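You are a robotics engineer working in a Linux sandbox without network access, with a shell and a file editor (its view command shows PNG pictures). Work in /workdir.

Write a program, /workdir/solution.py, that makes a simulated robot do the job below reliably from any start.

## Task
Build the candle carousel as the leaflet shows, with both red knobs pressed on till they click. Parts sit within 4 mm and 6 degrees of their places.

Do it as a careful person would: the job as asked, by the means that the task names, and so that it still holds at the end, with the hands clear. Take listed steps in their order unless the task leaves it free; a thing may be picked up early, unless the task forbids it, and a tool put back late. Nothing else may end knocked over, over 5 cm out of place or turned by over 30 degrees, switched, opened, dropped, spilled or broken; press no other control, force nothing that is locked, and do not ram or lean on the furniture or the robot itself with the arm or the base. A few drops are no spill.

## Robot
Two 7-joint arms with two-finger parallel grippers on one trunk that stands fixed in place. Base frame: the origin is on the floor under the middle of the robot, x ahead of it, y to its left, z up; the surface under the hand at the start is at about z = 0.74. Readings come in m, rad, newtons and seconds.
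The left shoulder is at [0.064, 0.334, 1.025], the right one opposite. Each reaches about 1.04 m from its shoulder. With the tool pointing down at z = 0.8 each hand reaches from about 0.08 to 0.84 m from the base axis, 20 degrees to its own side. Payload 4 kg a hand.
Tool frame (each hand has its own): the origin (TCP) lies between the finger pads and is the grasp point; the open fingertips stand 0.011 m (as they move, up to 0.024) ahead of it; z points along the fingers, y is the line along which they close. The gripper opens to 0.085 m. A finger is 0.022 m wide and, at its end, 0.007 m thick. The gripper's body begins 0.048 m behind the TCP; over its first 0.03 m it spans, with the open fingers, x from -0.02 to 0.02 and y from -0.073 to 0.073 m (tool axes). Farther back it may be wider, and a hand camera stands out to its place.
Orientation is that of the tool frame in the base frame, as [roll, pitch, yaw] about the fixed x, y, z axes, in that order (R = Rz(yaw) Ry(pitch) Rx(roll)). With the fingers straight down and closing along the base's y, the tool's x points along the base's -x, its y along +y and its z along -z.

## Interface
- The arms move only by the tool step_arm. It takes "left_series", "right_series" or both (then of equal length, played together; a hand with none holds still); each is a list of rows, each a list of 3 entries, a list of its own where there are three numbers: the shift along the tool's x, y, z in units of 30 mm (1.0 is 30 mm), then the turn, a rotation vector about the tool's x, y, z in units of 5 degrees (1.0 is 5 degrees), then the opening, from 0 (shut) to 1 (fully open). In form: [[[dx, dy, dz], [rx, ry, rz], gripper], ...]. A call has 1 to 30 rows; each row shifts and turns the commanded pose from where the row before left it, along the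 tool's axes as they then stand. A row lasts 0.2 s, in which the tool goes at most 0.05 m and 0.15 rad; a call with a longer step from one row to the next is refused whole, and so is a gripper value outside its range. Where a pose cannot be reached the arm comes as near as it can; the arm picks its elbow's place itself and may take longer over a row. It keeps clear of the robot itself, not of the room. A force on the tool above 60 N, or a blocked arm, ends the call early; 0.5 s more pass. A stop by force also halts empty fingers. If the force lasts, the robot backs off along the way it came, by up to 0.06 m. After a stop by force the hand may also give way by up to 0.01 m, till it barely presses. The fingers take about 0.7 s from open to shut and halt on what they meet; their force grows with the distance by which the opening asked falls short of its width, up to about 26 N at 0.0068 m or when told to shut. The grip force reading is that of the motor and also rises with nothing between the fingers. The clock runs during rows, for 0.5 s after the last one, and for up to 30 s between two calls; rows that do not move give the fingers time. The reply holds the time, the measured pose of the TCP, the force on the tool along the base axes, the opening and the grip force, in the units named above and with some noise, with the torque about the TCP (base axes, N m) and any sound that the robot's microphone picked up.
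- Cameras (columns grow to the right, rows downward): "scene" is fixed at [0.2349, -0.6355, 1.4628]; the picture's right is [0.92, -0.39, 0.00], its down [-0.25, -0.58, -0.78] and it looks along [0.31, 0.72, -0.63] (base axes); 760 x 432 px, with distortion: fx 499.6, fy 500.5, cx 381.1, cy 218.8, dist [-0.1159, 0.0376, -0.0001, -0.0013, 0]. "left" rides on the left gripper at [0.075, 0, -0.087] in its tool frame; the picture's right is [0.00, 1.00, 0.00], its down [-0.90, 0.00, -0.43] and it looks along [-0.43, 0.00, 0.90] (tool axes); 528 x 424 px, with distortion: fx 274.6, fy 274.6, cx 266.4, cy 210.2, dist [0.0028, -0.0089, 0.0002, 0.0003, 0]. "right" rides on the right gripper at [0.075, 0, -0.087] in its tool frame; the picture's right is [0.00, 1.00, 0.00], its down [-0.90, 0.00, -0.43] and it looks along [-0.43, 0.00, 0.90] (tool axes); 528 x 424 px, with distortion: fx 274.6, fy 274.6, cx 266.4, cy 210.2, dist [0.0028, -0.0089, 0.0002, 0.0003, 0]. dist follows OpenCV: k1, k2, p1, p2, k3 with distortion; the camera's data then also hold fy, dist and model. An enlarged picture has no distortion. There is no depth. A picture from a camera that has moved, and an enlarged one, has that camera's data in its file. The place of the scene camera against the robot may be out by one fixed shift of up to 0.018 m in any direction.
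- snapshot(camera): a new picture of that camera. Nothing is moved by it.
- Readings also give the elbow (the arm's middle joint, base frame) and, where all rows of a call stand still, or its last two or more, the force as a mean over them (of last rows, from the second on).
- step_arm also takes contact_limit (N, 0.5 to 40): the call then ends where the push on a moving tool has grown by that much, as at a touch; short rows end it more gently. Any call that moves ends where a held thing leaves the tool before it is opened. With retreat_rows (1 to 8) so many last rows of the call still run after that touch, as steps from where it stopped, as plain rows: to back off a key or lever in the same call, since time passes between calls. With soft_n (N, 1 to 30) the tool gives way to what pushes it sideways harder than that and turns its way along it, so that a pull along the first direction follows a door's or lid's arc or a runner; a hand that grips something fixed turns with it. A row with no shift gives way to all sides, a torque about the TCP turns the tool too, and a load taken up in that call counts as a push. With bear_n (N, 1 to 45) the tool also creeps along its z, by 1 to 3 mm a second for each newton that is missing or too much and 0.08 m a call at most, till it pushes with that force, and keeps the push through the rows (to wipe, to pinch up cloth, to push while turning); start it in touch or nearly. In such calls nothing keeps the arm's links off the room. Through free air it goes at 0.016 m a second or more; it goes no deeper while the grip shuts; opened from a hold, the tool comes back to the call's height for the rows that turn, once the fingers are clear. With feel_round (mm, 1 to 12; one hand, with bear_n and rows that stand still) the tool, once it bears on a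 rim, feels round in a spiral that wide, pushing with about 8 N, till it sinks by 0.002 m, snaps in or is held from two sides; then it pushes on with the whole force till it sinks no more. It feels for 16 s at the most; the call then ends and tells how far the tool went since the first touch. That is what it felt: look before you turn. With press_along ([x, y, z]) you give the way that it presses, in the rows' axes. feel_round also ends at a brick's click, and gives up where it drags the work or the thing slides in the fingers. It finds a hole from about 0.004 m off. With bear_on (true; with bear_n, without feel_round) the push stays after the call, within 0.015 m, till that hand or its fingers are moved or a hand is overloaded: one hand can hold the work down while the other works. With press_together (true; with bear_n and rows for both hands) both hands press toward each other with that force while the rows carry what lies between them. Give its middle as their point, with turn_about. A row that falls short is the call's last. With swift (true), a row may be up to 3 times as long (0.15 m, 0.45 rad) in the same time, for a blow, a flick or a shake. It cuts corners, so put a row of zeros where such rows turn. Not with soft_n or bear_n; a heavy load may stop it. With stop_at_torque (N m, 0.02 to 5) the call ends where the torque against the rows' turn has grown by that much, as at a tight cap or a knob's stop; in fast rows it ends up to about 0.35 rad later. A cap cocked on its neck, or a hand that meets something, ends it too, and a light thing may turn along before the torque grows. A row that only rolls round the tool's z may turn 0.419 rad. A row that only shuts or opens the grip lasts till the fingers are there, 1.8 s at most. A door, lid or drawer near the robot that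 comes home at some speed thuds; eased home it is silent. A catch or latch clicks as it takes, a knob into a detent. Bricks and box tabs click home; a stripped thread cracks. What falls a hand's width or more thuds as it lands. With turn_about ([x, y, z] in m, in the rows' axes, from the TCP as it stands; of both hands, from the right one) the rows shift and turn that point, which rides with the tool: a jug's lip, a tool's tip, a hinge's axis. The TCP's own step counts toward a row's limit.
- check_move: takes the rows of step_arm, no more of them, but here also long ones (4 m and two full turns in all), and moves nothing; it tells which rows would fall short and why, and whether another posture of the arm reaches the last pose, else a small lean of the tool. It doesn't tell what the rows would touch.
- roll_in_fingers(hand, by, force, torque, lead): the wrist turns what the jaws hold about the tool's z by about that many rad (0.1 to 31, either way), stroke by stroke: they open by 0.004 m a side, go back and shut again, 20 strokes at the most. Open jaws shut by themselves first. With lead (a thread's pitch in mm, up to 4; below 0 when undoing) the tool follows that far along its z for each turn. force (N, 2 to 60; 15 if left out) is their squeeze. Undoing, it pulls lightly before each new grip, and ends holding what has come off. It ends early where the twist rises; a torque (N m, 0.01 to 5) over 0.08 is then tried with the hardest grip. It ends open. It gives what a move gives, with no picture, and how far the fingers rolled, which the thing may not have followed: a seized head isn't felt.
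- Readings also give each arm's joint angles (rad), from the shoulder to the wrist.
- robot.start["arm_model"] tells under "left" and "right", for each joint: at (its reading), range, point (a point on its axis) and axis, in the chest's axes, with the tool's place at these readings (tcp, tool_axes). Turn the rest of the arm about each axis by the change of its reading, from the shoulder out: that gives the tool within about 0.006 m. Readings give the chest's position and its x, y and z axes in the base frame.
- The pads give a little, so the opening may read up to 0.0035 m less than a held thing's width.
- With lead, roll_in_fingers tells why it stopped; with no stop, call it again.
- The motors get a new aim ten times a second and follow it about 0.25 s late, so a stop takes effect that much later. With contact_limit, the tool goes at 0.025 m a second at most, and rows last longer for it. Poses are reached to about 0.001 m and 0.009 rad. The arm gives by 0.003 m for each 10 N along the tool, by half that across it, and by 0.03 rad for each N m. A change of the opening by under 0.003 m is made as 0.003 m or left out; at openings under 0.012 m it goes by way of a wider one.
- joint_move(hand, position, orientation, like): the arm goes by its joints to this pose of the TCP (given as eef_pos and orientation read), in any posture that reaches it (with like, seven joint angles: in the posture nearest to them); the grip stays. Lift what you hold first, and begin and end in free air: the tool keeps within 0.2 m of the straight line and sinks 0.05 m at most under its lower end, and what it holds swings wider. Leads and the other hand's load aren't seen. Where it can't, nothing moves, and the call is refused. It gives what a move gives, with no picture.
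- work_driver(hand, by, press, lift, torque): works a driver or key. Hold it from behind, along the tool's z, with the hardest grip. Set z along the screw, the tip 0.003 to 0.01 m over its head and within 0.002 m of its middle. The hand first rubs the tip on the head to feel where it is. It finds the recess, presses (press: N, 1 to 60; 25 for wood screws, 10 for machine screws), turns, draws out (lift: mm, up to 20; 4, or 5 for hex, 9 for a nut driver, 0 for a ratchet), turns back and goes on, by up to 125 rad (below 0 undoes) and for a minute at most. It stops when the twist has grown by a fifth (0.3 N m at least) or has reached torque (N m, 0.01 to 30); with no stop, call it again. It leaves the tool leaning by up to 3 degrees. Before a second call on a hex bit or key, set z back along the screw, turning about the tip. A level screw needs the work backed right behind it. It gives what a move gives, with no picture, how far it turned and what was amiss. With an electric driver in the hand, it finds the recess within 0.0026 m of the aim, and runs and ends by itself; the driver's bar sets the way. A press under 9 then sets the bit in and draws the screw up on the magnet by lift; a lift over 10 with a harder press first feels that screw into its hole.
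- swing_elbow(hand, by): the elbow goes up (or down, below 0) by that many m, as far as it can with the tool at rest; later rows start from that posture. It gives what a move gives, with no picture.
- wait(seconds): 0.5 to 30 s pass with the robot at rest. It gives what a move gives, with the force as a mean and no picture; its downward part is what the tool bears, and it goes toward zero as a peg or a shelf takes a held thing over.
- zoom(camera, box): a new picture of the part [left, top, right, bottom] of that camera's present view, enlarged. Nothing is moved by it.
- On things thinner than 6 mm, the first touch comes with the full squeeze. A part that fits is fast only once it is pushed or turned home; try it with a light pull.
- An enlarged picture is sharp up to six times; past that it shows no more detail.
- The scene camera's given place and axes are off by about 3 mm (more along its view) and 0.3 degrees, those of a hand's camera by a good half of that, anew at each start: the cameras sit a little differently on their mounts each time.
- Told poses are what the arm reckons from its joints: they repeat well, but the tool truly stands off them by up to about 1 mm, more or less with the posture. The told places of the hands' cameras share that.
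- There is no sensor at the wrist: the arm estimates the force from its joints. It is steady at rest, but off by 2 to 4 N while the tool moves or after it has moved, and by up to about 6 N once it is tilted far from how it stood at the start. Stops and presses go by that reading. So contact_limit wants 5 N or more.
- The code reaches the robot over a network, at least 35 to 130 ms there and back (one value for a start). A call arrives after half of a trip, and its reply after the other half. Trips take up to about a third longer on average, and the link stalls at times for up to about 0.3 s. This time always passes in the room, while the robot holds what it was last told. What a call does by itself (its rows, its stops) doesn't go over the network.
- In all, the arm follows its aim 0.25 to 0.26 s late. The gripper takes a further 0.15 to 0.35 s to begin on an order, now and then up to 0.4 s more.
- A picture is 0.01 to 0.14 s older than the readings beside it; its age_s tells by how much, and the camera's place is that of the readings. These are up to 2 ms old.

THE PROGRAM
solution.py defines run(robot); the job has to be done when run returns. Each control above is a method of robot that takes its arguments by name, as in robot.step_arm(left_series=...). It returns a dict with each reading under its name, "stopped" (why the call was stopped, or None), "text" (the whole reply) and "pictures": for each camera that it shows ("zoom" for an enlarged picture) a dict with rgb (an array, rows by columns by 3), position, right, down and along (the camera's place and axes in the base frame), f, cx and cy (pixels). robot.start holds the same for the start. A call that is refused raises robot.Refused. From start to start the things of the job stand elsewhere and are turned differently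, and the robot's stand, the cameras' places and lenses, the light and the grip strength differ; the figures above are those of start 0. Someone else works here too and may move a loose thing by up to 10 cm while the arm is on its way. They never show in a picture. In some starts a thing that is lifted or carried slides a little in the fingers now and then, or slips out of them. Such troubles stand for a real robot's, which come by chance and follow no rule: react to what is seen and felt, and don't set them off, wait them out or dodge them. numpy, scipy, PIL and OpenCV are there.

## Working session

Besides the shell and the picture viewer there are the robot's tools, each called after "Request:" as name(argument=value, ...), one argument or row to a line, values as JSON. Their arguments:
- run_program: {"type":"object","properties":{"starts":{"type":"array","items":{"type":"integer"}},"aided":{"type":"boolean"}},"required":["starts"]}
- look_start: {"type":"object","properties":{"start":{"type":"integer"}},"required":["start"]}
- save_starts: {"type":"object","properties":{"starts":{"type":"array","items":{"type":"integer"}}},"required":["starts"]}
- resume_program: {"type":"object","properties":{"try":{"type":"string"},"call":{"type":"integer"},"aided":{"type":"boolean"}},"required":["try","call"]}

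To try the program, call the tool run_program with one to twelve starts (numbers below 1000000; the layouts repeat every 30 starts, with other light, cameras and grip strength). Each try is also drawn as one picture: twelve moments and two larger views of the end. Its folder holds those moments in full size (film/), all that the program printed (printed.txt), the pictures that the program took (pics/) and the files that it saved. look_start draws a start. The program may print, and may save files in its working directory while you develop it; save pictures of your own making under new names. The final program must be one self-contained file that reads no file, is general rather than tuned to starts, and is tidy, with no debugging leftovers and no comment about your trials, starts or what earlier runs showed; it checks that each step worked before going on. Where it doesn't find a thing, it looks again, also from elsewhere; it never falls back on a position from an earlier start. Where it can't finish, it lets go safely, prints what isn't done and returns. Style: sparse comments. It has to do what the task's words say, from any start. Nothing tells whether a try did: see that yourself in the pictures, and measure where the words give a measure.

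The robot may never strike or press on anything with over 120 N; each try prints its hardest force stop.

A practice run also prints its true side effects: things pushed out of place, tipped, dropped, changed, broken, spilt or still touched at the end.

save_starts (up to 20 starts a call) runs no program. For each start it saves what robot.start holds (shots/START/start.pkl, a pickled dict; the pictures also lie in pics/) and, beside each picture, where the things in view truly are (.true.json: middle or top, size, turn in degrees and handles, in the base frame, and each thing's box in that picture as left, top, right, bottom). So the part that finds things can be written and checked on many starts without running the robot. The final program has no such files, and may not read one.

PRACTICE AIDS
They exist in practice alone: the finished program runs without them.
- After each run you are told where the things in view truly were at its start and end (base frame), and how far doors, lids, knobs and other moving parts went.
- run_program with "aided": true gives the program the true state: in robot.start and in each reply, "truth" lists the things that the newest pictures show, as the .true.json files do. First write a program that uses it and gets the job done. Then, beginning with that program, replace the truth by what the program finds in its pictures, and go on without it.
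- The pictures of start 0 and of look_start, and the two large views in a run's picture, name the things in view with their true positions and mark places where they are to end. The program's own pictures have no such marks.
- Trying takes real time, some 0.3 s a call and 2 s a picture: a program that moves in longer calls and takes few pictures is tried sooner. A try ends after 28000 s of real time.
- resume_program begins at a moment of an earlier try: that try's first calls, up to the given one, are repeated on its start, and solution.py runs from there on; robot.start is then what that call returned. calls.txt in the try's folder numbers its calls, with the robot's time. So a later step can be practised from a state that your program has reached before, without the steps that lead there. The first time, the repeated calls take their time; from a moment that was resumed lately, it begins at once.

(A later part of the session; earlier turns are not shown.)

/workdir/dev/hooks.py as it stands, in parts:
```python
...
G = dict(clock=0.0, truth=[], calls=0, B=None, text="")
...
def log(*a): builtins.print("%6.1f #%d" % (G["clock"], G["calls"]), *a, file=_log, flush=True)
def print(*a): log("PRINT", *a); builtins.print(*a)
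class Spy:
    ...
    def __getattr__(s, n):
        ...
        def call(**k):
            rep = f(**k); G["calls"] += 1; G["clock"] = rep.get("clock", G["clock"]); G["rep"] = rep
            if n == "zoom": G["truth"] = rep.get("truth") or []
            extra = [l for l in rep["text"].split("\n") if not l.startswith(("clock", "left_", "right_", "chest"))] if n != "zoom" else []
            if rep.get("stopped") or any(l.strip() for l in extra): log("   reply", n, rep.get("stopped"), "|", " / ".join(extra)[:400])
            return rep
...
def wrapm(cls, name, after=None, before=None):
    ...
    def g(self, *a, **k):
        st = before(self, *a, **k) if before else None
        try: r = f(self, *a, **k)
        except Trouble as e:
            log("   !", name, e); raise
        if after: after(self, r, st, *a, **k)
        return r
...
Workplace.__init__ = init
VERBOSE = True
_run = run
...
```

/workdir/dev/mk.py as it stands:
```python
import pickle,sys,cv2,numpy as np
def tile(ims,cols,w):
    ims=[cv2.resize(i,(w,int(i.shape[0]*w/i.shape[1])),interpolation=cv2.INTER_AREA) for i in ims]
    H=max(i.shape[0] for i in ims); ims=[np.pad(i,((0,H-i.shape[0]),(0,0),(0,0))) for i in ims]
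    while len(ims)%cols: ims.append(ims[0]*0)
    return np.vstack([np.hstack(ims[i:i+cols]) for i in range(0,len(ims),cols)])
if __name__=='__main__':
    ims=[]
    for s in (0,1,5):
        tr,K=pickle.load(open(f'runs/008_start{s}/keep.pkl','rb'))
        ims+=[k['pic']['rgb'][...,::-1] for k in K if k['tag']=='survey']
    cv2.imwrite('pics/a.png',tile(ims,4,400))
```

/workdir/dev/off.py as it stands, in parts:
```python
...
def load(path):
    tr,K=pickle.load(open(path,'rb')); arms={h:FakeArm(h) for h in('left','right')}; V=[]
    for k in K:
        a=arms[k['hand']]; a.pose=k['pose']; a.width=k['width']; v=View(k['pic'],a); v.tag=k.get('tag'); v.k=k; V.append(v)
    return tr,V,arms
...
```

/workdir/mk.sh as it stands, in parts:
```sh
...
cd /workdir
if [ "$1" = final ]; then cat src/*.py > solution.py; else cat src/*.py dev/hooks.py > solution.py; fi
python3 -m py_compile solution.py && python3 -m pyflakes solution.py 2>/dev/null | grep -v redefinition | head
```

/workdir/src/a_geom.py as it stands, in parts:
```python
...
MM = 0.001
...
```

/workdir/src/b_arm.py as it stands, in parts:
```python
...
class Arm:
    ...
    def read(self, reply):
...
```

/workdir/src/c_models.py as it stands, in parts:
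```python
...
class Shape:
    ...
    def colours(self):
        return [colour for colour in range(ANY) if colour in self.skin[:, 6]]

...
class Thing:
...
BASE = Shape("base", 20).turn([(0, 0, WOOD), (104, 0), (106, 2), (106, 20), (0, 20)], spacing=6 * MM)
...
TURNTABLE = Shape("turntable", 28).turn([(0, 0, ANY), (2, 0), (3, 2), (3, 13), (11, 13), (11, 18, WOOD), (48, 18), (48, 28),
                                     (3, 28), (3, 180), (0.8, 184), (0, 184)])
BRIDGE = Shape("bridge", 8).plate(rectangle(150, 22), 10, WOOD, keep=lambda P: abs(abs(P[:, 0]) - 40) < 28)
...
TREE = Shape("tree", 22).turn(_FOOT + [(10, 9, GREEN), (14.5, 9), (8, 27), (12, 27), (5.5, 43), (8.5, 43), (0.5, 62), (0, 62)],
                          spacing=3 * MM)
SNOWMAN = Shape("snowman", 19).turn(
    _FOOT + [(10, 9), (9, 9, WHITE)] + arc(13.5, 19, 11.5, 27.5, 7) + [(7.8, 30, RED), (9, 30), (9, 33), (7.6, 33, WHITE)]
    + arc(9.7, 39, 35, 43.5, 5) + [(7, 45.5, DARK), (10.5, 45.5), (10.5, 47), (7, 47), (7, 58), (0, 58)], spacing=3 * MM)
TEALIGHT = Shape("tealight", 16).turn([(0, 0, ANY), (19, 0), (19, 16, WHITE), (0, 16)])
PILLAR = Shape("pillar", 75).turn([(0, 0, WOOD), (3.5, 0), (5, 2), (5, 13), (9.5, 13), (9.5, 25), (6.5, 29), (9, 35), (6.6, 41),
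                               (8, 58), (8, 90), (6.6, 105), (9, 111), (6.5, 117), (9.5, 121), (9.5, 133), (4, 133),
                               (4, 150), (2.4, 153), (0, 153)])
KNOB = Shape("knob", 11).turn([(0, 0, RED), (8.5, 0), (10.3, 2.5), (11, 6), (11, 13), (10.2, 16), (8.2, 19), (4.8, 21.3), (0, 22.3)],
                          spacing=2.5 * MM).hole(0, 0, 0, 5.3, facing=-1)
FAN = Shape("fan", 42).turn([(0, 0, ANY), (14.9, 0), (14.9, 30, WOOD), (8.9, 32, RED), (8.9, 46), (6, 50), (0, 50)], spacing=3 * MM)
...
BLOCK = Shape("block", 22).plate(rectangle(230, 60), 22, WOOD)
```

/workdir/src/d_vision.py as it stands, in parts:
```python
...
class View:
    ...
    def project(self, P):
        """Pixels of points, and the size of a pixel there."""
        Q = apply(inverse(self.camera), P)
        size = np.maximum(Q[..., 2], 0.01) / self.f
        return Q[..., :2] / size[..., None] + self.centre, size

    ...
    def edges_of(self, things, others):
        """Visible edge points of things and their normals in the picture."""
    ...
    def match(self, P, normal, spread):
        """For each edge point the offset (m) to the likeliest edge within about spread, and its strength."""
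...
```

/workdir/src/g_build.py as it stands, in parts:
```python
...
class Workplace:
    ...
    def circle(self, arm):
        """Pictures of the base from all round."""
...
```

Request:
run_program(
  starts=[3,4],
  aided=true,
)

```text
start 3: the program ran to its end; ended at 562 s after 274 calls; force stops 0; side effects: none; picture: runs/010_start3/film.png
truly, at the start (base frame, m): carousel base middle [0.622, 0.106, 0.753], turned -86.0 degrees; carousel turntable middle [0.684, -0.121, 0.842], turned -59.0 degrees; turned fir tree middle [0.44, -0.063, 0.771], turned 11.0 degrees; turned snowman middle [0.538, -0.258, 0.769], turned -62.0 degrees; carousel pillar middle [0.686, -0.211, 0.825], turned -89.0 degrees; carousel pillar middle [0.688, -0.271, 0.825], turned -89.0 degrees; carousel bridge middle [0.495, 0.262, 0.745], turned -177.0 degrees; carousel fan middle [0.681, 0.336, 0.765], turned -180.0 degrees; carousel tealight middle [0.536, 0.338, 0.748], turned 95.0 degrees; carousel tealight middle [0.479, -0.152, 0.748], turned -165.0 degrees; ball knob middle [0.539, -0.089, 0.751], turned -39.0 degrees; ball knob middle [0.455, -0.232, 0.751], turned 124.0 degrees; spindle block middle [0.686, -0.181, 0.751], turned -89.0 degrees; carousel leaflet middle [0.887, 0.323, 0.873], turned -89.0 degrees
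truly, at the end (base frame, m): carousel base middle [0.622, 0.106, 0.753], turned -86.0 degrees; carousel turntable middle [0.622, 0.106, 0.84], turned -40.0 degrees; turned fir tree middle [0.44, -0.063, 0.771], turned 11.0 degrees; turned snowman middle [0.538, -0.258, 0.769], turned -62.0 degrees; carousel pillar middle [0.686, -0.211, 0.825], turned -89.0 degrees; carousel pillar middle [0.688, -0.271, 0.825], turned -89.0 degrees; carousel bridge middle [0.495, 0.262, 0.745], turned -177.0 degrees; carousel fan middle [0.681, 0.336, 0.765], turned -180.0 degrees; carousel tealight middle [0.536, 0.338, 0.748], turned 95.0 degrees; carousel tealight middle [0.479, -0.152, 0.748], turned -165.0 degrees; ball knob middle [0.539, -0.089, 0.751], turned -39.0 degrees; ball knob middle [0.455, -0.232, 0.751], turned 124.0 degrees
truly, parts that move: brown pizza box right lid wing turns from 90 (shut) to 0 (open) degrees: 0 at the start, 0 to 0 on the way, 0 at the end
the turntable is not where it was expected; trying again
the turntable is not seen; trying again
the turntable is not seen; trying again
the turntable is not seen; trying again
the turntable is not seen; trying again
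the turntable is not seen
Not finished: the turntable is not seen

start 4: the program ran to its end; ended at 310 s after 147 calls; force stops 0; side effects: none; picture: runs/010_start4/film.png
truly, at the start (base frame, m): carousel base middle [0.619, 0.082, 0.753], turned -97.0 degrees; carousel turntable middle [0.473, -0.202, 0.832], turned 95.0 degrees; turned fir tree middle [0.574, -0.364, 0.771], turned -152.0 degrees; turned snowman middle [0.493, -0.088, 0.769], turned 112.0 degrees; carousel pillar middle [0.687, -0.255, 0.825], turned -90.0 degrees; carousel pillar middle [0.687, -0.315, 0.825], turned -90.0 degrees; carousel bridge middle [0.472, 0.454, 0.745], turned 61.0 degrees; carousel fan middle [0.658, 0.423, 0.765], turned -88.0 degrees; carousel tealight middle [0.543, 0.261, 0.748], turned -43.0 degrees; carousel tealight middle [0.451, 0.037, 0.748], turned 17.0 degrees; ball knob middle [0.425, -0.294, 0.751], turned -6.0 degrees; ball knob middle [0.559, -0.223, 0.751], turned -64.0 degrees; spindle block middle [0.687, -0.225, 0.751], turned -90.0 degrees; box leaflet middle [0.861, -0.13, 0.873], turned 90.0 degrees; carousel leaflet middle [0.874, 0.349, 0.873], turned -91.0 degrees
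truly, at the end (base frame, m): carousel base middle [0.619, 0.082, 0.753], turned -97.0 degrees; carousel turntable middle [0.437, 0.064, 0.81], turned 79.0 degrees; turned fir tree middle [0.574, -0.364, 0.771], turned -152.0 degrees; turned snowman middle [0.496, -0.087, 0.769], turned 113.0 degrees; carousel pillar middle [0.687, -0.255, 0.825], turned -90.0 degrees; carousel pillar middle [0.687, -0.315, 0.825], turned -90.0 degrees; carousel bridge middle [0.472, 0.454, 0.745], turned 61.0 degrees; carousel fan middle [0.658, 0.423, 0.765], turned -88.0 degrees; carousel tealight middle [0.543, 0.261, 0.748], turned -43.0 degrees; carousel tealight middle [0.476, 0.125, 0.748], turned 20.0 degrees; ball knob middle [0.425, -0.294, 0.751], turned -6.0 degrees; ball knob middle [0.559, -0.223, 0.751], turned -64.0 degrees; spindle block middle [0.687, -0.225, 0.751], turned -90.0 degrees
the turntable is not where it was expected; trying again
the turntable is not where it was expected; trying again
the turntable is not where it was expected; trying again
the turntable is not where it was expected; trying again
the turntable is not where it was expected; trying again
the turntable is not where it was expected
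Not finished: the turntable is not where it was expected
```

```bash
cd /workdir; grep -v "survey" runs/010_start3/log.txt | cut -c1-260 | head -70; echo; grep -v "drive" runs/010_start4/log.txt | cut -c1-260 | head -70
```

```text
   3.3 #1    reply step_arm None | left joints allow a turn about the tool's z of: [2.443, -4.887]
   4.9 #2    reply swing_elbow None | left hand out of reach, approached as far as the arm can: row 1
   9.1 #3    reply step_arm None | left joints allow a turn about the tool's z of: [2.793, -4.538]
  12.6 #4    reply step_arm None | right joints allow a turn about the tool's z of: [4.712, -2.443]
  13.4 #5    reply swing_elbow None | right hand out of reach, approached as far as the arm can: row 1
  17.6 #6    reply step_arm None | right joints allow a turn about the tool's z of: [3.491, -2.793]
  19.3 #7    reply step_arm None | right joints allow a turn about the tool's z of: [3.491, -3.84]
  20.3 #8    reply step_arm None | right joints allow a turn about the tool's z of: [3.491, -3.84]
  20.3 #8   drive right [ 530. -420. 1070.] err [-1.  -0.4  0. ] 0.4 deg dq7 -0.00
  23.1 #10    reply step_arm None | right joints allow a turn about the tool's z of: [2.793, -4.189]
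  24.0 #11    reply step_arm None | right joints allow a turn about the tool's z of: [2.793, -4.189]
  24.0 #11   drive right [ 530. -140. 1070.] err [-0.4  0.   0.1] 0.2 deg dq7 -0.04
  27.0 #13    reply step_arm None | right joints allow a turn about the tool's z of: [4.538, -2.793]
  27.9 #14    reply step_arm None | right joints allow a turn about the tool's z of: [4.538, -2.793]
  27.9 #14   drive right [ 430. -460. 1030.] err [ 0.3  0.3 -0.4] 0.3 deg dq7 0.03
  29.7 #15    reply step_arm None | left joints allow a turn about the tool's z of: [2.967, -4.189]
  30.6 #16    reply step_arm None | left joints allow a turn about the tool's z of: [2.967, -4.189]
  30.6 #16   drive left [ 530.  420. 1070.] err [-0.5  0.1 -0.4] 0.3 deg dq7 0.12
  33.4 #18    reply step_arm None | left joints allow a turn about the tool's z of: [3.665, -3.491]
  33.4 #18   drive left [ 530.  140. 1070.] err [ 0.1 -0.4  0. ] 0.2 deg dq7 0.08
  37.5 #20    reply step_arm None | left joints allow a turn about the tool's z of: [2.793, -4.538]
  38.4 #21    reply step_arm None | left joints allow a turn about the tool's z of: [2.793, -4.538]
  38.4 #21   drive left [ 430.  460. 1030.] err [-0.2  0.  -1. ] 0.3 deg dq7 0.12
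  42.6 #22    reply step_arm None | right joints allow a turn about the tool's z of: [3.491, -3.665]
  43.5 #23    reply step_arm None | right joints allow a turn about the tool's z of: [3.491, -3.665]
  43.5 #23   drive right [ 601.3   86.3 1000. ] err [ 1.  -0.9  0. ] 0.3 deg dq7 -0.10
  47.1 #25    reply step_arm None | right joints allow a turn about the tool's z of: [4.363, -1.92]
  48.1 #26    reply step_arm None | right joints allow a turn about the tool's z of: [4.363, -1.92]
  48.1 #26   drive right [ 538.8  110.3 1000. ] err [ 0.5 -0.2 -1. ] 0.2 deg dq7 -0.08
  51.1 #28    reply step_arm None | right joints allow a turn about the tool's z of: [5.934, -1.571]
  52.1 #29    reply step_arm None | right joints allow a turn about the tool's z of: [5.934, -1.571]
  52.1 #29   drive right [ 466.6  110.4 1000. ] err [ 0.5 -0.2 -0.4] 0.2 deg dq7 -0.20
  52.1 #30    ! drive the right hand finds no free way
  58.7 #31    reply step_arm None | right joints allow a turn about the tool's z of: [2.443, -4.887]
  61.7 #32    reply step_arm None | right joints allow a turn about the tool's z of: [1.396, -5.934]
  62.6 #33    reply step_arm None | right joints allow a turn about the tool's z of: [1.396, -5.934]
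  62.6 #33   drive right [ 590.   -50.1 1000. ] err [ 0.6 -0.1  0.1] 0.3 deg dq7 0.11
  65.6 #35    reply step_arm None | right joints allow a turn about the tool's z of: [1.92, -4.363]
  65.6 #35   drive right [ 608.5   19.7 1000. ] err [-0.5  0.3 -0.7] 0.3 deg dq7 0.05
  69.8 #37    reply step_arm None | right joints allow a turn about the tool's z of: [4.538, -2.793]
  70.7 #38    reply step_arm None | right joints allow a turn about the tool's z of: [4.538, -2.793]
  70.7 #38   drive right [ 430. -460. 1030.] err [ 0.3 -0.6 -0.1] 0.2 deg dq7 0.04
  73.8 #39    reply step_arm None | left joints allow a turn about the tool's z of: [3.84, -3.84]
  74.8 #40    reply step_arm None | left joints allow a turn about the tool's z of: [3.84, -3.84]
  74.8 #40   drive left [ 597.5  114.3 1000. ] err [ 0.4 -0.1 -0.1] 0.4 deg dq7 0.10
  78.4 #42    reply step_arm None | left joints allow a turn about the tool's z of: [1.92, -4.538]
  79.3 #43    reply step_arm None | left joints allow a turn about the tool's z of: [1.92, -4.538]
  79.3 #43   drive left [ 610.6   40.3 1000. ] err [0.4 0.6 0.2] 0.3 deg dq7 -0.02
  82.3 #45    reply step_arm None | left joints allow a turn about the tool's z of: [1.571, -6.109]
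  83.2 #46    reply step_arm None | left joints allow a turn about the tool's z of: [1.571, -6.109]
  83.2 #46   drive left [ 474.3   54.7 1000. ] err [-0.2  0.2 -0.4] 0.2 deg dq7 -0.07
  83.2 #47    ! drive the left hand finds no free way
  89.9 #48    reply step_arm None | left joints allow a turn about the tool's z of: [5.061, -2.967]
  92.8 #49    reply step_arm None | left joints allow a turn about the tool's z of: [6.109, -1.745]
  93.8 #50    reply step_arm None | left joints allow a turn about the tool's z of: [6.109, -1.745]
  93.8 #50   drive left [ 549.7  242.6 1000. ] err [0.1 0.3 0.6] 0.4 deg dq7 0.20
  96.8 #52    reply step_arm None | left joints allow a turn about the tool's z of: [4.538, -2.094]
  97.7 #53    reply step_arm None | left joints allow a turn about the tool's z of: [4.538, -2.094]
  97.7 #53   drive left [ 658.1  158.7 1000. ] err [-0.3 -0.3  0.1] 0.2 deg dq7 0.13
 114.6 #55    reply step_arm None | left joints allow a turn about the tool's z of: [3.316, -3.491]
 115.5 #56    reply step_arm None | left joints allow a turn about the tool's z of: [3.316, -3.491]
 115.5 #56   drive left [ 600.  300. 1070.] err [ 0.8  0.1 -0.1] 0.2 deg dq7 0.10
 118.3 #58    reply step_arm None | left joints allow a turn about the tool's z of: [3.665, -2.618]
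 119.3 #59    reply step_arm None | left joints allow a turn about the tool's z of: [3.665, -2.618]
 119.3 #59   drive left [ 600.    0. 1070.] err [-0.5  0.1  0.1] 0.3 deg dq7 0.05
 123.1 #61    reply step_arm None | left joints allow a turn about the tool's z of: [2.793, -4.538]
 124.0 #62    reply step_arm None | left joints allow a turn about the tool's z of: [2.793, -4.538]
 124.0 #62   drive left [ 430.  460. 1030.] err [0.5 0.4 0.6] 0.3 deg dq7 0.11
 126.4 #63    reply step_arm None | right joints allow a turn about the tool's z of: [3.316, -3.316]
 127.3 #64    reply step_arm None | right joints allow a turn about the tool's z of: [3.316, -3.316]

   3.4 #1    reply step_arm None | left joints allow a turn about the tool's z of: [4.887, -2.269]
   4.5 #2    reply swing_elbow None | left hand out of reach, approached as far as the arm can: row 1
   8.6 #3    reply step_arm None | left joints allow a turn about the tool's z of: [2.793, -4.538]
  12.0 #4    reply step_arm None | right joints allow a turn about the tool's z of: [5.236, -2.269]
  12.8 #5    reply swing_elbow None | right hand out of reach, approached as far as the arm can: row 1
  17.0 #6    reply step_arm None | right joints allow a turn about the tool's z of: [4.538, -2.793]
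  18.7 #7    reply step_arm None | right joints allow a turn about the tool's z of: [3.491, -2.967]
  19.7 #8    reply step_arm None | right joints allow a turn about the tool's z of: [3.491, -2.967]
  22.5 #10    reply step_arm None | right joints allow a turn about the tool's z of: [2.793, -4.189]
  25.5 #12    reply step_arm None | right joints allow a turn about the tool's z of: [4.538, -2.793]
  26.5 #13    reply step_arm None | right joints allow a turn about the tool's z of: [4.538, -2.793]
  28.2 #14    reply step_arm None | left joints allow a turn about the tool's z of: [2.793, -4.189]
  29.2 #15    reply step_arm None | left joints allow a turn about the tool's z of: [2.793, -4.189]
  32.0 #17    reply step_arm None | left joints allow a turn about the tool's z of: [3.665, -3.491]
  36.1 #19    reply step_arm None | left joints allow a turn about the tool's z of: [2.618, -4.538]
  37.0 #20    reply step_arm None | left joints allow a turn about the tool's z of: [2.618, -4.538]
  41.0 #21    reply step_arm None | right joints allow a turn about the tool's z of: [3.665, -3.665]
  42.0 #22    reply step_arm None | right joints allow a turn about the tool's z of: [3.665, -3.665]
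  45.6 #24    reply step_arm None | right joints allow a turn about the tool's z of: [4.363, -1.92]
  46.5 #25    reply step_arm None | right joints allow a turn about the tool's z of: [4.363, -1.92]
  49.5 #27    reply step_arm None | right joints allow a turn about the tool's z of: [5.934, -1.571]
  56.2 #29    reply step_arm None | right joints allow a turn about the tool's z of: [2.618, -4.887]
  59.1 #30    reply step_arm None | right joints allow a turn about the tool's z of: [1.396, -5.934]
  60.1 #31    reply step_arm None | right joints allow a turn about the tool's z of: [1.396, -5.934]
  63.1 #33    reply step_arm None | right joints allow a turn about the tool's z of: [1.92, -4.363]
  67.2 #35    reply step_arm None | right joints allow a turn about the tool's z of: [4.538, -2.793]
  68.2 #36    reply step_arm None | right joints allow a turn about the tool's z of: [4.538, -2.793]
  71.6 #37    reply step_arm None | left joints allow a turn about the tool's z of: [3.84, -3.84]
  75.2 #39    reply step_arm None | left joints allow a turn about the tool's z of: [1.92, -4.538]
  76.1 #40    reply step_arm None | left joints allow a turn about the tool's z of: [1.92, -4.538]
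  79.2 #42    reply step_arm None | left joints allow a turn about the tool's z of: [1.571, -6.109]
  80.1 #43    reply step_arm None | left joints allow a turn about the tool's z of: [1.571, -6.109]
  86.7 #45    reply step_arm None | left joints allow a turn about the tool's z of: [5.061, -2.967]
  89.7 #46    reply step_arm None | left joints allow a turn about the tool's z of: [6.109, -1.745]
  90.6 #47    reply step_arm None | left joints allow a turn about the tool's z of: [6.109, -1.745]
  93.7 #49    reply step_arm None | left joints allow a turn about the tool's z of: [4.363, -2.094]
  93.7 #50   survey base [621.1  81.4 739.9] tilt 0
  93.7 #50   survey fan [660.4 422.  740. ] tilt 0
  93.7 #50   survey block [ 688.6 -225.8  740. ] tilt 0
  93.7 #50   survey turntable [ 474.3 -203.5  739.5] tilt 0
  93.7 #50   survey pillar [ 688.7 -315.7  749. ] tilt 0
  93.7 #50   survey pillar [ 688.7 -255.7  749. ] tilt 0
  93.7 #50   survey bridge [474.7 452.7 740. ] tilt 0
  93.7 #50   survey tealight [544.5 260.  740. ] tilt 0
  93.7 #50   survey tealight [453.1  36.  740. ] tilt 0
  93.7 #50   survey snowman [494.7 -88.5 740. ] tilt 0
  93.7 #50   survey tree [ 575.6 -365.7  740. ] tilt 0
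  93.7 #50   survey knob [ 560.7 -224.6  740. ] tilt 0
  93.7 #50   survey knob [ 427.2 -296.3  740. ] tilt 0
  93.7 #50   edge 0.76
  93.7 #50   cal left [0.4 0.5 0.6] [-0.7  0.  -0.7] [ 1.1  0.  -0.8]
  93.7 #50   cal right [-0.8 -0.4 -1.2] [-2.1  0.3  0.3] [ 1.7 -0.9 -0. ]
  93.7 #50 plan turntable left tilt 15 cost 0.06 goal 15 cpu 0.1
 108.8 #51    reply step_arm None | left joints allow a turn about the tool's z of: [5.061, -1.222]
 110.2 #52    reply step_arm None | left joints allow a turn about the tool's z of: [5.236, -1.396]
 110.2 #53    ! confirm the turntable is not where it was expected
 110.2 #53    ! seat the turntable is not where it was expected
 110.2 #53 PRINT the turntable is not where it was expected; trying again
 111.7 #54    reply step_arm None | left joints allow a turn about the tool's z of: [5.061, -1.222]
 116.1 #55    reply step_arm None | left joints allow a turn about the tool's z of: [2.793, -4.189]
 117.0 #56    reply step_arm None | left joints allow a turn about the tool's z of: [2.793, -4.189]
 119.8 #58    reply step_arm None | left joints allow a turn about the tool's z of: [3.665, -3.491]
 120.8 #59    reply step_arm None | left joints allow a turn about the tool's z of: [3.665, -3.491]
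 123.8 #61    reply step_arm None | left joints allow a turn about the tool's z of: [2.618, -4.538]
 124.8 #62    reply step_arm None | left joints allow a turn about the tool's z of: [2.618, -4.538]
 126.5 #63    reply step_arm None | right joints allow a turn about the tool's z of: [4.189, -2.967]
 127.5 #64    reply step_arm None | right joints allow a turn about the tool's z of: [4.189, -2.967]
 130.1 #66    reply step_arm None | right joints allow a turn about the tool's z of: [3.491, -4.189]
 131.1 #67    reply step_arm None | right joints allow a turn about the tool's z of: [3.491, -4.189]
 131.1 #68   survey base [621.   81.4 740. ] tilt 0
```

```bash
cd /workdir; python3 - <<'E'
p='dev/hooks.py'; s=open(p).read()
s=s.replace('''not l.startswith(("clock", "left_", "right_", "chest"))]''','''not l.startswith(("clock", "left_", "right_", "chest")) and "joints allow" not in l]''')
s=s.replace('''        except Trouble as e:
            log("   !", name, e); raise''','''        except Trouble as e:
            log("   !", name, e, (G.get("sure"), G["sups"]) if name in ("confirm", "measure") else ""); raise''')
s=s.replace("VERBOSE = True","VERBOSE = False")
open(p,'w').write(s)
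E
cat > dev/kv.py <<'E'
import pickle,sys,glob,time
exec(''.join(open(f).read() for f in sorted(glob.glob('/workdir/src/[a-g]_*.py'))))
from mk import tile
np.set_printoptions(precision=2,suppress=True,linewidth=200)
SH={s.name:s for s in (BASE,TURNTABLE,BRIDGE,TREE,SNOWMAN,TEALIGHT,PILLAR,KNOB,FAN,BLOCK)}
NAMES={'carousel base':BASE,'carousel turntable':TURNTABLE,'turned fir tree':TREE,'turned snowman':SNOWMAN,'carousel pillar':PILLAR,'carousel bridge':BRIDGE,'carousel fan':FAN,'carousel tealight':TEALIGHT,'ball knob':KNOB,'spindle block':BLOCK}
class FA: pass
def view_of(k):
    a=FA(); a.name=k['hand']; a.pose=k['pose']; a.width=k['width']; a.camera_error,a.offset,a.table_colour=k['cal']
    p=k['pic']; T=p['told']
    v=View(dict(rgb=cv2.imdecode(p['rgb'],1),f=p['f'],cx=p['centre'][0],cy=p['centre'][1],right=T[:3,0],down=T[:3,1],along=T[:3,2],position=T[:3,3]),a)
    v.k=k; v.n=k['n']; v.tag=k['tag']; v.things=[Thing(SH[n],P) for n,P in k['things']]
    v.held=v.things[k['held']] if k['held'] is not None else None; v.built=v.things[:k['nbuilt']]
    return v
def keep(run): return pickle.load(open(f'/workdir/runs/{run}/keep.pkl','rb'))
def views(run,ns=None,tags=None): return [view_of(k) for k in keep(run) if (ns is None or k['n'] in ns) and (tags is None or k['tag'] in tags)]
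def draw(v,things=None,others=(),sc=1,text=True):
    things=v.things if things is None else things
    im=cv2.resize(v.rgb[...,::-1],None,fx=sc,fy=sc,interpolation=cv2.INTER_CUBIC).copy()
    for t in things:
        P,n=v.edges_of([t],[o for o in [*things,*others] if o is not t])
        if len(P)==0: continue
        off,m=v.match(P,n,0.2*MM); uv,size=v.project(P)
        for (x,y),o,mm,z in zip(uv,off,m,size):
            ok=mm>0.25 and abs(o)<max(0.45*MM,1.2*z)
            cv2.circle(im,(int(((x+0.5)*sc-0.5)*16),int(((y+0.5)*sc-0.5)*16)),14,(0,255,0) if ok else (255,0,255),-1,cv2.LINE_AA,4)
    if text: cv2.putText(im,f'{v.n} {v.tag} {v.arm.name[0]}',(8,24),0,0.8,(0,255,255),2)
    return im
PAL=np.array([[0,0,255],[0,255,0],[0,140,200],[255,255,255],[255,0,200],[0,0,0],[255,255,0],[90,40,0]])
def classes(v): return np.clip(v.colours@PAL,0,255).astype(np.uint8)
def show(ims,cols=3,w=640,name='a'): cv2.imwrite(f'/workdir/pics/{name}.png',tile(ims,min(cols,len(ims)),w))
if __name__=='__main__':
    ims=[]
    for a in sys.argv[1:]:
        if a.startswith('-'): continue
        run,ns=a.split(':')
        if ns=='': print([(k['n'],k['tag']) for k in keep(run)]); continue
        for v in views(run,set(map(int,ns.split(',')))):
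            ims.append(draw(v,[] if '-raw' in sys.argv else None,sc=2))
            if '-c' in sys.argv: ims.append(classes(v))
    if ims: show(ims,2 if len(ims)<=4 else 3,900 if len(ims)<=4 else 640)
E
grep -v "survey\|joints allow\|drive" runs/010_start3/log.txt | cut -c1-260 | head -30; grep survey runs/010_start3/log.txt | head -14; cd dev; python3 kv.py 010_start3: 010_start4:
```

```text
   4.9 #2    reply swing_elbow None | left hand out of reach, approached as far as the arm can: row 1
  13.4 #5    reply swing_elbow None | right hand out of reach, approached as far as the arm can: row 1
 131.1 #68   edge 0.76
 131.1 #68   cal left [-2.4  0.2  1.4] [-0.1 -1.1 -0.5] [ 1.6 -2.7 -0.5]
 131.1 #68   cal right [-1.   0.1  1.1] [-0.9 -1.5 -3.7] [ 1.2 -3.2  0.6]
 131.1 #68 plan turntable right tilt 15 cost 0.06 goal 15 cpu 0.0
 144.1 #71   confirm turntable sure 0.45 [np.float64(0.97), np.float64(0.97)] moved [-0.4 -1.2  0.2] 0.2 deg truth d[ 2.  -2.4 -0.8] tilt 0.1/0 yaw 122/-59
 147.8 #73   creep False off [-0.1 -0.1 -1. ] dF [ 1.1 -0.1  0. ]
 149.1 #74   creep False off [0.3 0.1 0.2] dF [-0.9 -0.2  0.1]
 150.5 #75   jaws 0.0 -> 5.4 dF [-0.1  0.   0.1]
 157.0 #80   measure turntable [np.float64(0.96), np.float64(0.96), np.float64(1.0)] in hand [0.7 0.3 0.3] [ 0.1 -0.3 -0.2] carrier [-0.6 -0.9  0.5] -0.2 off seat [ 1.6  1.1 33.9] truth d[ 1.6 -2.6 -1. ] tilt 0.7/0 yaw 140/-40 | carrier truth d[ 2.1 -2.9  0. ]
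 158.6 #82   measure turntable [np.float64(0.97), np.float64(0.97), np.float64(1.0)] in hand [-0.2  0.  -0.1] [-0.1 -0.1  0.1] carrier [0.2 0.  0.1] 0.0 off seat [-0.2 -0.1 20. ] truth d[ 1.2 -2.8 -0.9] tilt 0.1/0 yaw 139/-41 | carrier truth d[ 2.3 -2.9  0.1] 
 162.4 #84   creep False off [ 0.3  0.4 -0. ] dF [-0.7  1.   0.3]
 163.6 #85   jaws 28.0 -> 27.9 dF [ 1.3 -0.4  0.1]
 166.4 #88    ! confirm the turntable is not where it was expected
 166.4 #88    ! seat the turntable is not where it was expected
 166.4 #88 PRINT the turntable is not where it was expected; trying again
 240.6 #128   edge 0.76
 240.6 #128 PRINT the turntable is not seen; trying again
 317.6 #164   edge 0.76
 317.6 #164 PRINT the turntable is not seen; trying again
 393.9 #201   edge 0.76
 393.9 #201 PRINT the turntable is not seen; trying again
 468.5 #236   edge 0.76
 468.5 #236 PRINT the turntable is not seen; trying again
 545.7 #272   edge 0.76
 545.7 #272 PRINT the turntable is not seen
 545.7 #272 PRINT Not finished: the turntable is not seen
 561.7 #274 END cpu 162
 131.1 #68   survey base [624.7 104.  739.5] tilt 0
 131.1 #68   survey fan [682.8 335.  740. ] tilt 0
 131.1 #68   survey block [ 688.3 -188.4  740. ] tilt 0
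 131.1 #68   survey turntable [ 686.3 -122.1  749. ] tilt 0
 131.1 #68   survey pillar [ 690.2 -271.9  749. ] tilt 0
 131.1 #68   survey pillar [ 690.2 -271.9  749. ] tilt 0
 131.1 #68   survey bridge [496.9 260.1 740. ] tilt 0
 131.1 #68   survey tealight [ 481.6 -154.1  740. ] tilt 0
 131.1 #68   survey tealight [635.8 284.8 740. ] tilt 0
 131.1 #68   survey snowman [ 540.9 -261.3  740. ] tilt 0
 131.1 #68   survey tree [441.5 -65.9 740. ] tilt 0
 131.1 #68   survey knob [540.9 -91.1 740. ] tilt 0
 131.1 #68   survey knob [ 457. -234.  740.] tilt 0
 240.6 #128   survey base [624.7 104.1 739.2] tilt 0
[(9, 'overview'), (12, 'overview'), (17, 'overview'), (19, 'overview'), (24, 'circle'), (27, 'circle'), (30, 'circle'), (34, 'circle'), (36, 'circle'), (41, 'circle'), (44, 'circle'), (47, 'circle'), (51, 'circle'), (54, 'circle'), (57, 'overview'), (60, 'overview'), (65, 'overview'), (68, 'overview'), (71, 'confirm'), (80, 'measure'), (82, 'measure'), (88, 'confirm'), (92, 'overview'), (94, 'overview'), (98, 'overview'), (100, 'overview'), (103, 'overview'), (106, 'overview'), (111, 'overview'), (114, 'overview'), (117, 'overview'), (120, 'overview'), (125, 'overview'), (128, 'overview'), (131, 'overview'), (134, 'overview'), (138, 'overview'), (141, 'overview'), (144, 'overview'), (146, 'overview'), (150, 'overview'), (152, 'overview'), (154, 'overview'), (157, 'overview'), (161, 'overview'), (164, 'overview'), (167, 'overview'), (170, 'overview'), (174, 'overview'), (177, 'overview'), (180, 'overview'), (183, 'overview'), (188, 'overview'), (191, 'overview'), (193, 'overview'), (195, 'overview'), (199, 'overview'), (201, 'overview'), (203, 'overview'), (206, 'overview'), (210, 'overview'), (213, 'overview'), (216, 'overview'), (218, 'overview'), (222, 'overview'), (224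, 'overview'), (226, 'overview'), (228, 'overview'), (233, 'overview'), (236, 'overview'), (239, 'overview'), (242, 'overview'), (245, 'overview'), (247, 'overview'), (250, 'overview'), (253, 'overview'), (258, 'overview'), (260, 'overview'), (263, 'overview'), (265, 'overview'), (270, 'overview'), (272, 'overview')]
[(9, 'overview'), (11, 'overview'), (16, 'overview'), (18, 'overview'), (23, 'circle'), (26, 'circle'), (28, 'circle'), (32, 'circle'), (34, 'circle'), (38, 'circle'), (41, 'circle'), (44, 'circle'), (48, 'circle'), (50, 'circle'), (53, 'confirm'), (57, 'overview'), (60, 'overview'), (65, 'overview'), (68, 'overview'), (73, 'confirm'), (76, 'overview'), (78, 'overview'), (82, 'overview'), (85, 'overview'), (90, 'confirm'), (94, 'overview'), (97, 'overview'), (101, 'overview'), (104, 'overview'), (109, 'confirm'), (112, 'overview'), (115, 'overview'), (120, 'overview'), (122, 'overview'), (127, 'confirm'), (131, 'overview'), (134, 'overview'), (138, 'overview'), (140, 'overview'), (144, 'confirm')]
```

```bash
cd /workdir/dev; python3 kv.py 010_start3:71,82,88 010_start4:53,73,144 -c
```

```text
(no output)
```

View /workdir/pics/a.png

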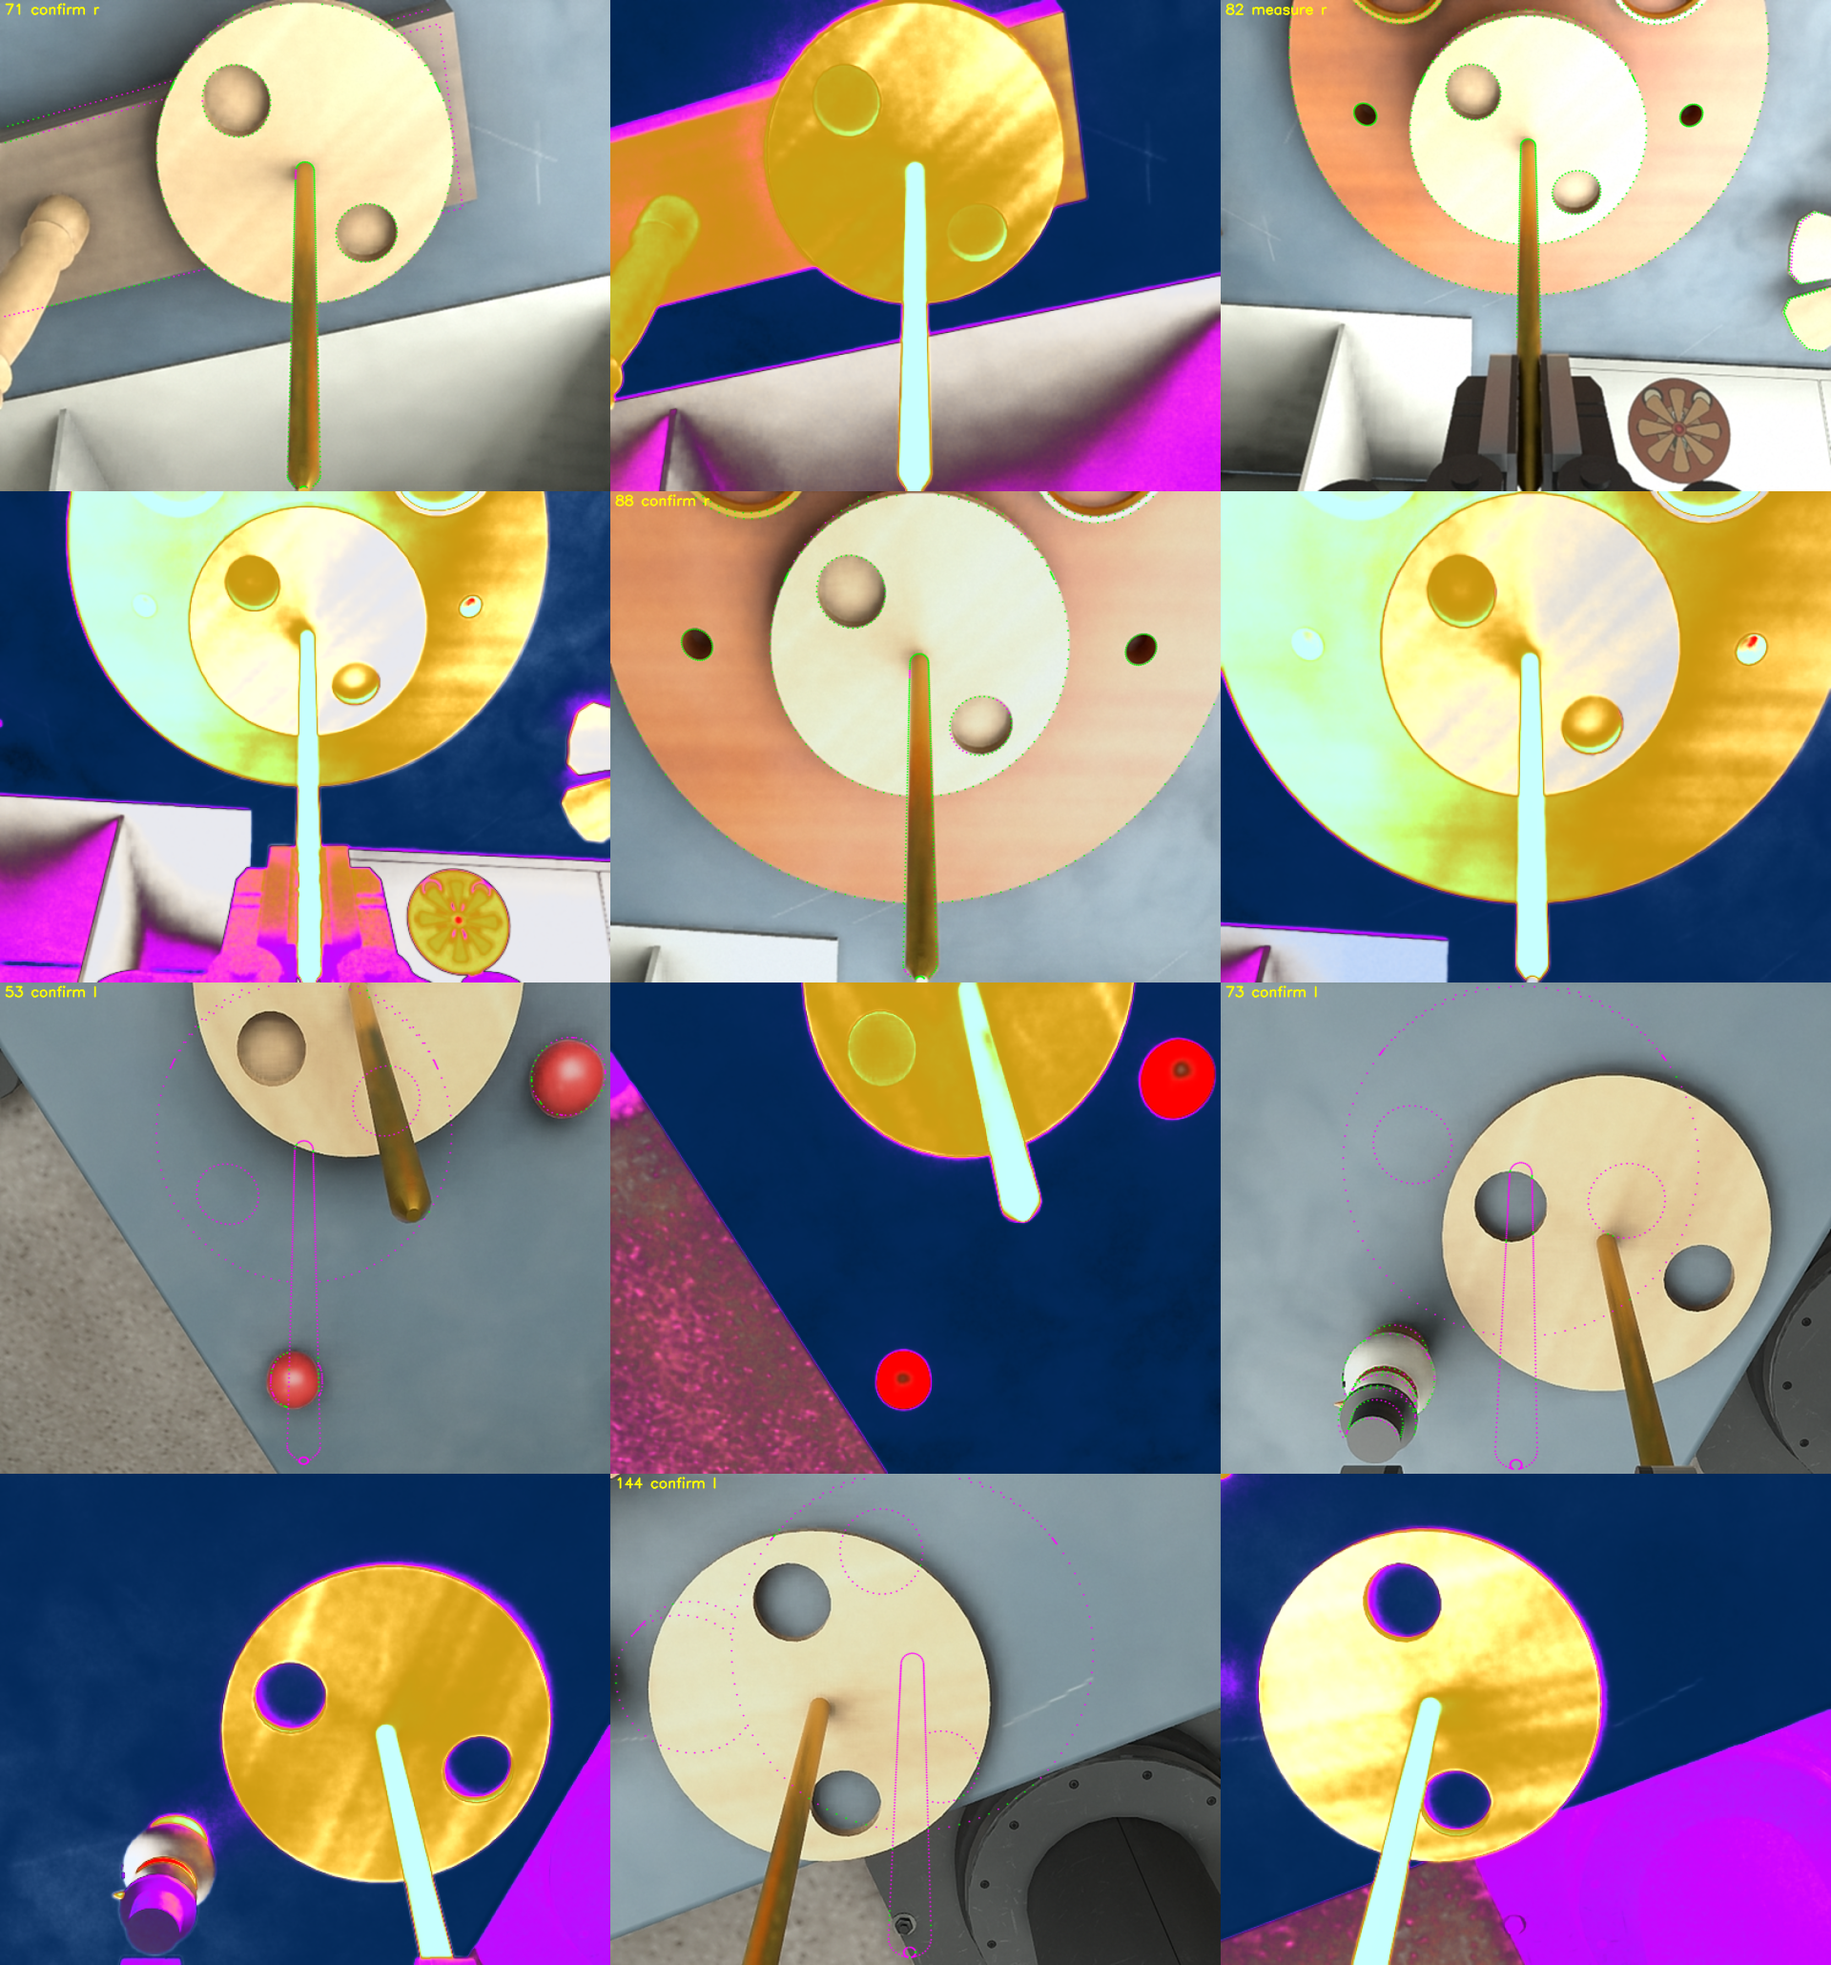

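```bash
cd /workdir/dev; python3 - <<'E'
from kv import *
for k in keep('010_start4'):
    t=[x for x in k['truth'] if x['name']=='carousel turntable']
    if t: print(k['n'],k['tag'],k['hand'],round(k['clock'],1),t[0]['centre'],t[0]['yaw'],t[0]['tilt'],'tcp',k['pose'][:3,3])
E
```

```text
9 overview right 19.7 [0.473, -0.202, 0.832] 95.0 0 tcp [ 0.53 -0.42  1.07]
11 overview right 22.5 [0.473, -0.202, 0.832] 95.0 0 tcp [ 0.53 -0.14  1.07]
16 overview left 29.2 [0.473, -0.202, 0.832] 95.0 0 tcp [0.53 0.42 1.07]
18 overview left 32.0 [0.473, -0.202, 0.832] 95.0 0 tcp [0.53 0.14 1.07]
23 circle right 42.0 [0.473, -0.202, 0.832] 95.0 0 tcp [0.6  0.06 1.  ]
26 circle right 46.5 [0.473, -0.202, 0.832] 95.0 0 tcp [0.55 0.1  1.  ]
28 circle right 49.5 [0.473, -0.202, 0.832] 95.0 0 tcp [0.46 0.09 1.  ]
32 circle right 60.1 [0.473, -0.202, 0.832] 95.0 0 tcp [ 0.58 -0.07  1.  ]
34 circle right 63.1 [0.473, -0.202, 0.832] 95.0 0 tcp [0.62 0.01 1.  ]
38 circle left 71.6 [0.473, -0.202, 0.832] 95.0 0 tcp [0.59 0.09 1.  ]
41 circle left 76.1 [0.473, -0.202, 0.832] 95.0 0 tcp [0.61 0.02 1.  ]
44 circle left 80.1 [0.473, -0.202, 0.832] 95.0 0 tcp [0.47 0.04 1.  ]
48 circle left 90.6 [0.473, -0.202, 0.832] 95.0 0 tcp [0.55 0.22 1.  ]
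50 circle left 93.7 [0.473, -0.202, 0.832] 95.0 0 tcp [0.66 0.13 1.  ]
53 confirm left 110.2 [0.506, -0.168, 0.83] 96.0 1 tcp [ 0.47 -0.2   0.97]
57 overview left 117.0 [0.5, -0.164, 0.81] 96.0 0 tcp [0.53 0.42 1.07]
60 overview left 120.8 [0.493, -0.163, 0.81] 95.0 0 tcp [0.53 0.14 1.07]
65 overview right 127.5 [0.484, -0.16, 0.81] 95.0 0 tcp [ 0.53 -0.42  1.07]
68 overview right 131.1 [0.479, -0.159, 0.81] 95.0 0 tcp [ 0.53 -0.14  1.07]
73 confirm left 150.9 [0.451, -0.148, 0.81] 93.0 0 tcp [ 0.48 -0.16  0.96]
76 overview left 156.8 [0.442, -0.145, 0.81] 93.0 0 tcp [0.53 0.42 1.07]
78 overview left 159.7 [0.438, -0.142, 0.81] 93.0 0 tcp [0.53 0.14 1.07]
82 overview right 165.4 [0.438, -0.133, 0.81] 92.0 0 tcp [ 0.53 -0.42  1.07]
85 overview right 169.0 [0.438, -0.128, 0.81] 92.0 0 tcp [ 0.53 -0.14  1.07]
90 confirm left 190.6 [0.438, -0.096, 0.81] 90.0 0 tcp [ 0.44 -0.15  0.96]
94 overview left 199.9 [0.438, -0.083, 0.81] 89.0 0 tcp [0.53 0.42 1.07]
97 overview left 203.5 [0.438, -0.078, 0.81] 89.0 0 tcp [0.53 0.14 1.07]
101 overview right 209.2 [0.438, -0.071, 0.81] 88.0 0 tcp [ 0.53 -0.42  1.07]
104 overview right 213.0 [0.438, -0.065, 0.81] 88.0 0 tcp [ 0.53 -0.14  1.07]
109 confirm left 231.2 [0.438, -0.039, 0.81] 86.0 0 tcp [ 0.45 -0.07  0.96]
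112 overview left 236.4 [0.438, -0.031, 0.81] 86.0 0 tcp [0.53 0.42 1.07]
115 overview left 240.2 [0.438, -0.025, 0.81] 85.0 0 tcp [0.53 0.14 1.07]
120 overview right 246.9 [0.438, -0.016, 0.81] 85.0 0 tcp [ 0.53 -0.42  1.07]
122 overview right 249.8 [0.438, -0.013, 0.81] 84.0 0 tcp [ 0.53 -0.14  1.07]
127 confirm left 267.7 [0.438, 0.01, 0.81] 83.0 0 tcp [ 0.44 -0.02  0.96]
131 overview left 273.8 [0.438, 0.017, 0.81] 82.0 0 tcp [0.53 0.42 1.07]
134 overview left 277.3 [0.438, 0.022, 0.81] 82.0 0 tcp [0.53 0.14 1.07]
138 overview right 283.1 [0.437, 0.03, 0.81] 81.0 0 tcp [ 0.53 -0.42  1.07]
140 overview right 285.7 [0.437, 0.034, 0.81] 81.0 0 tcp [ 0.53 -0.14  1.07]
144 confirm left 304.1 [0.437, 0.057, 0.81] 80.0 0 tcp [0.45 0.03 0.96]
```

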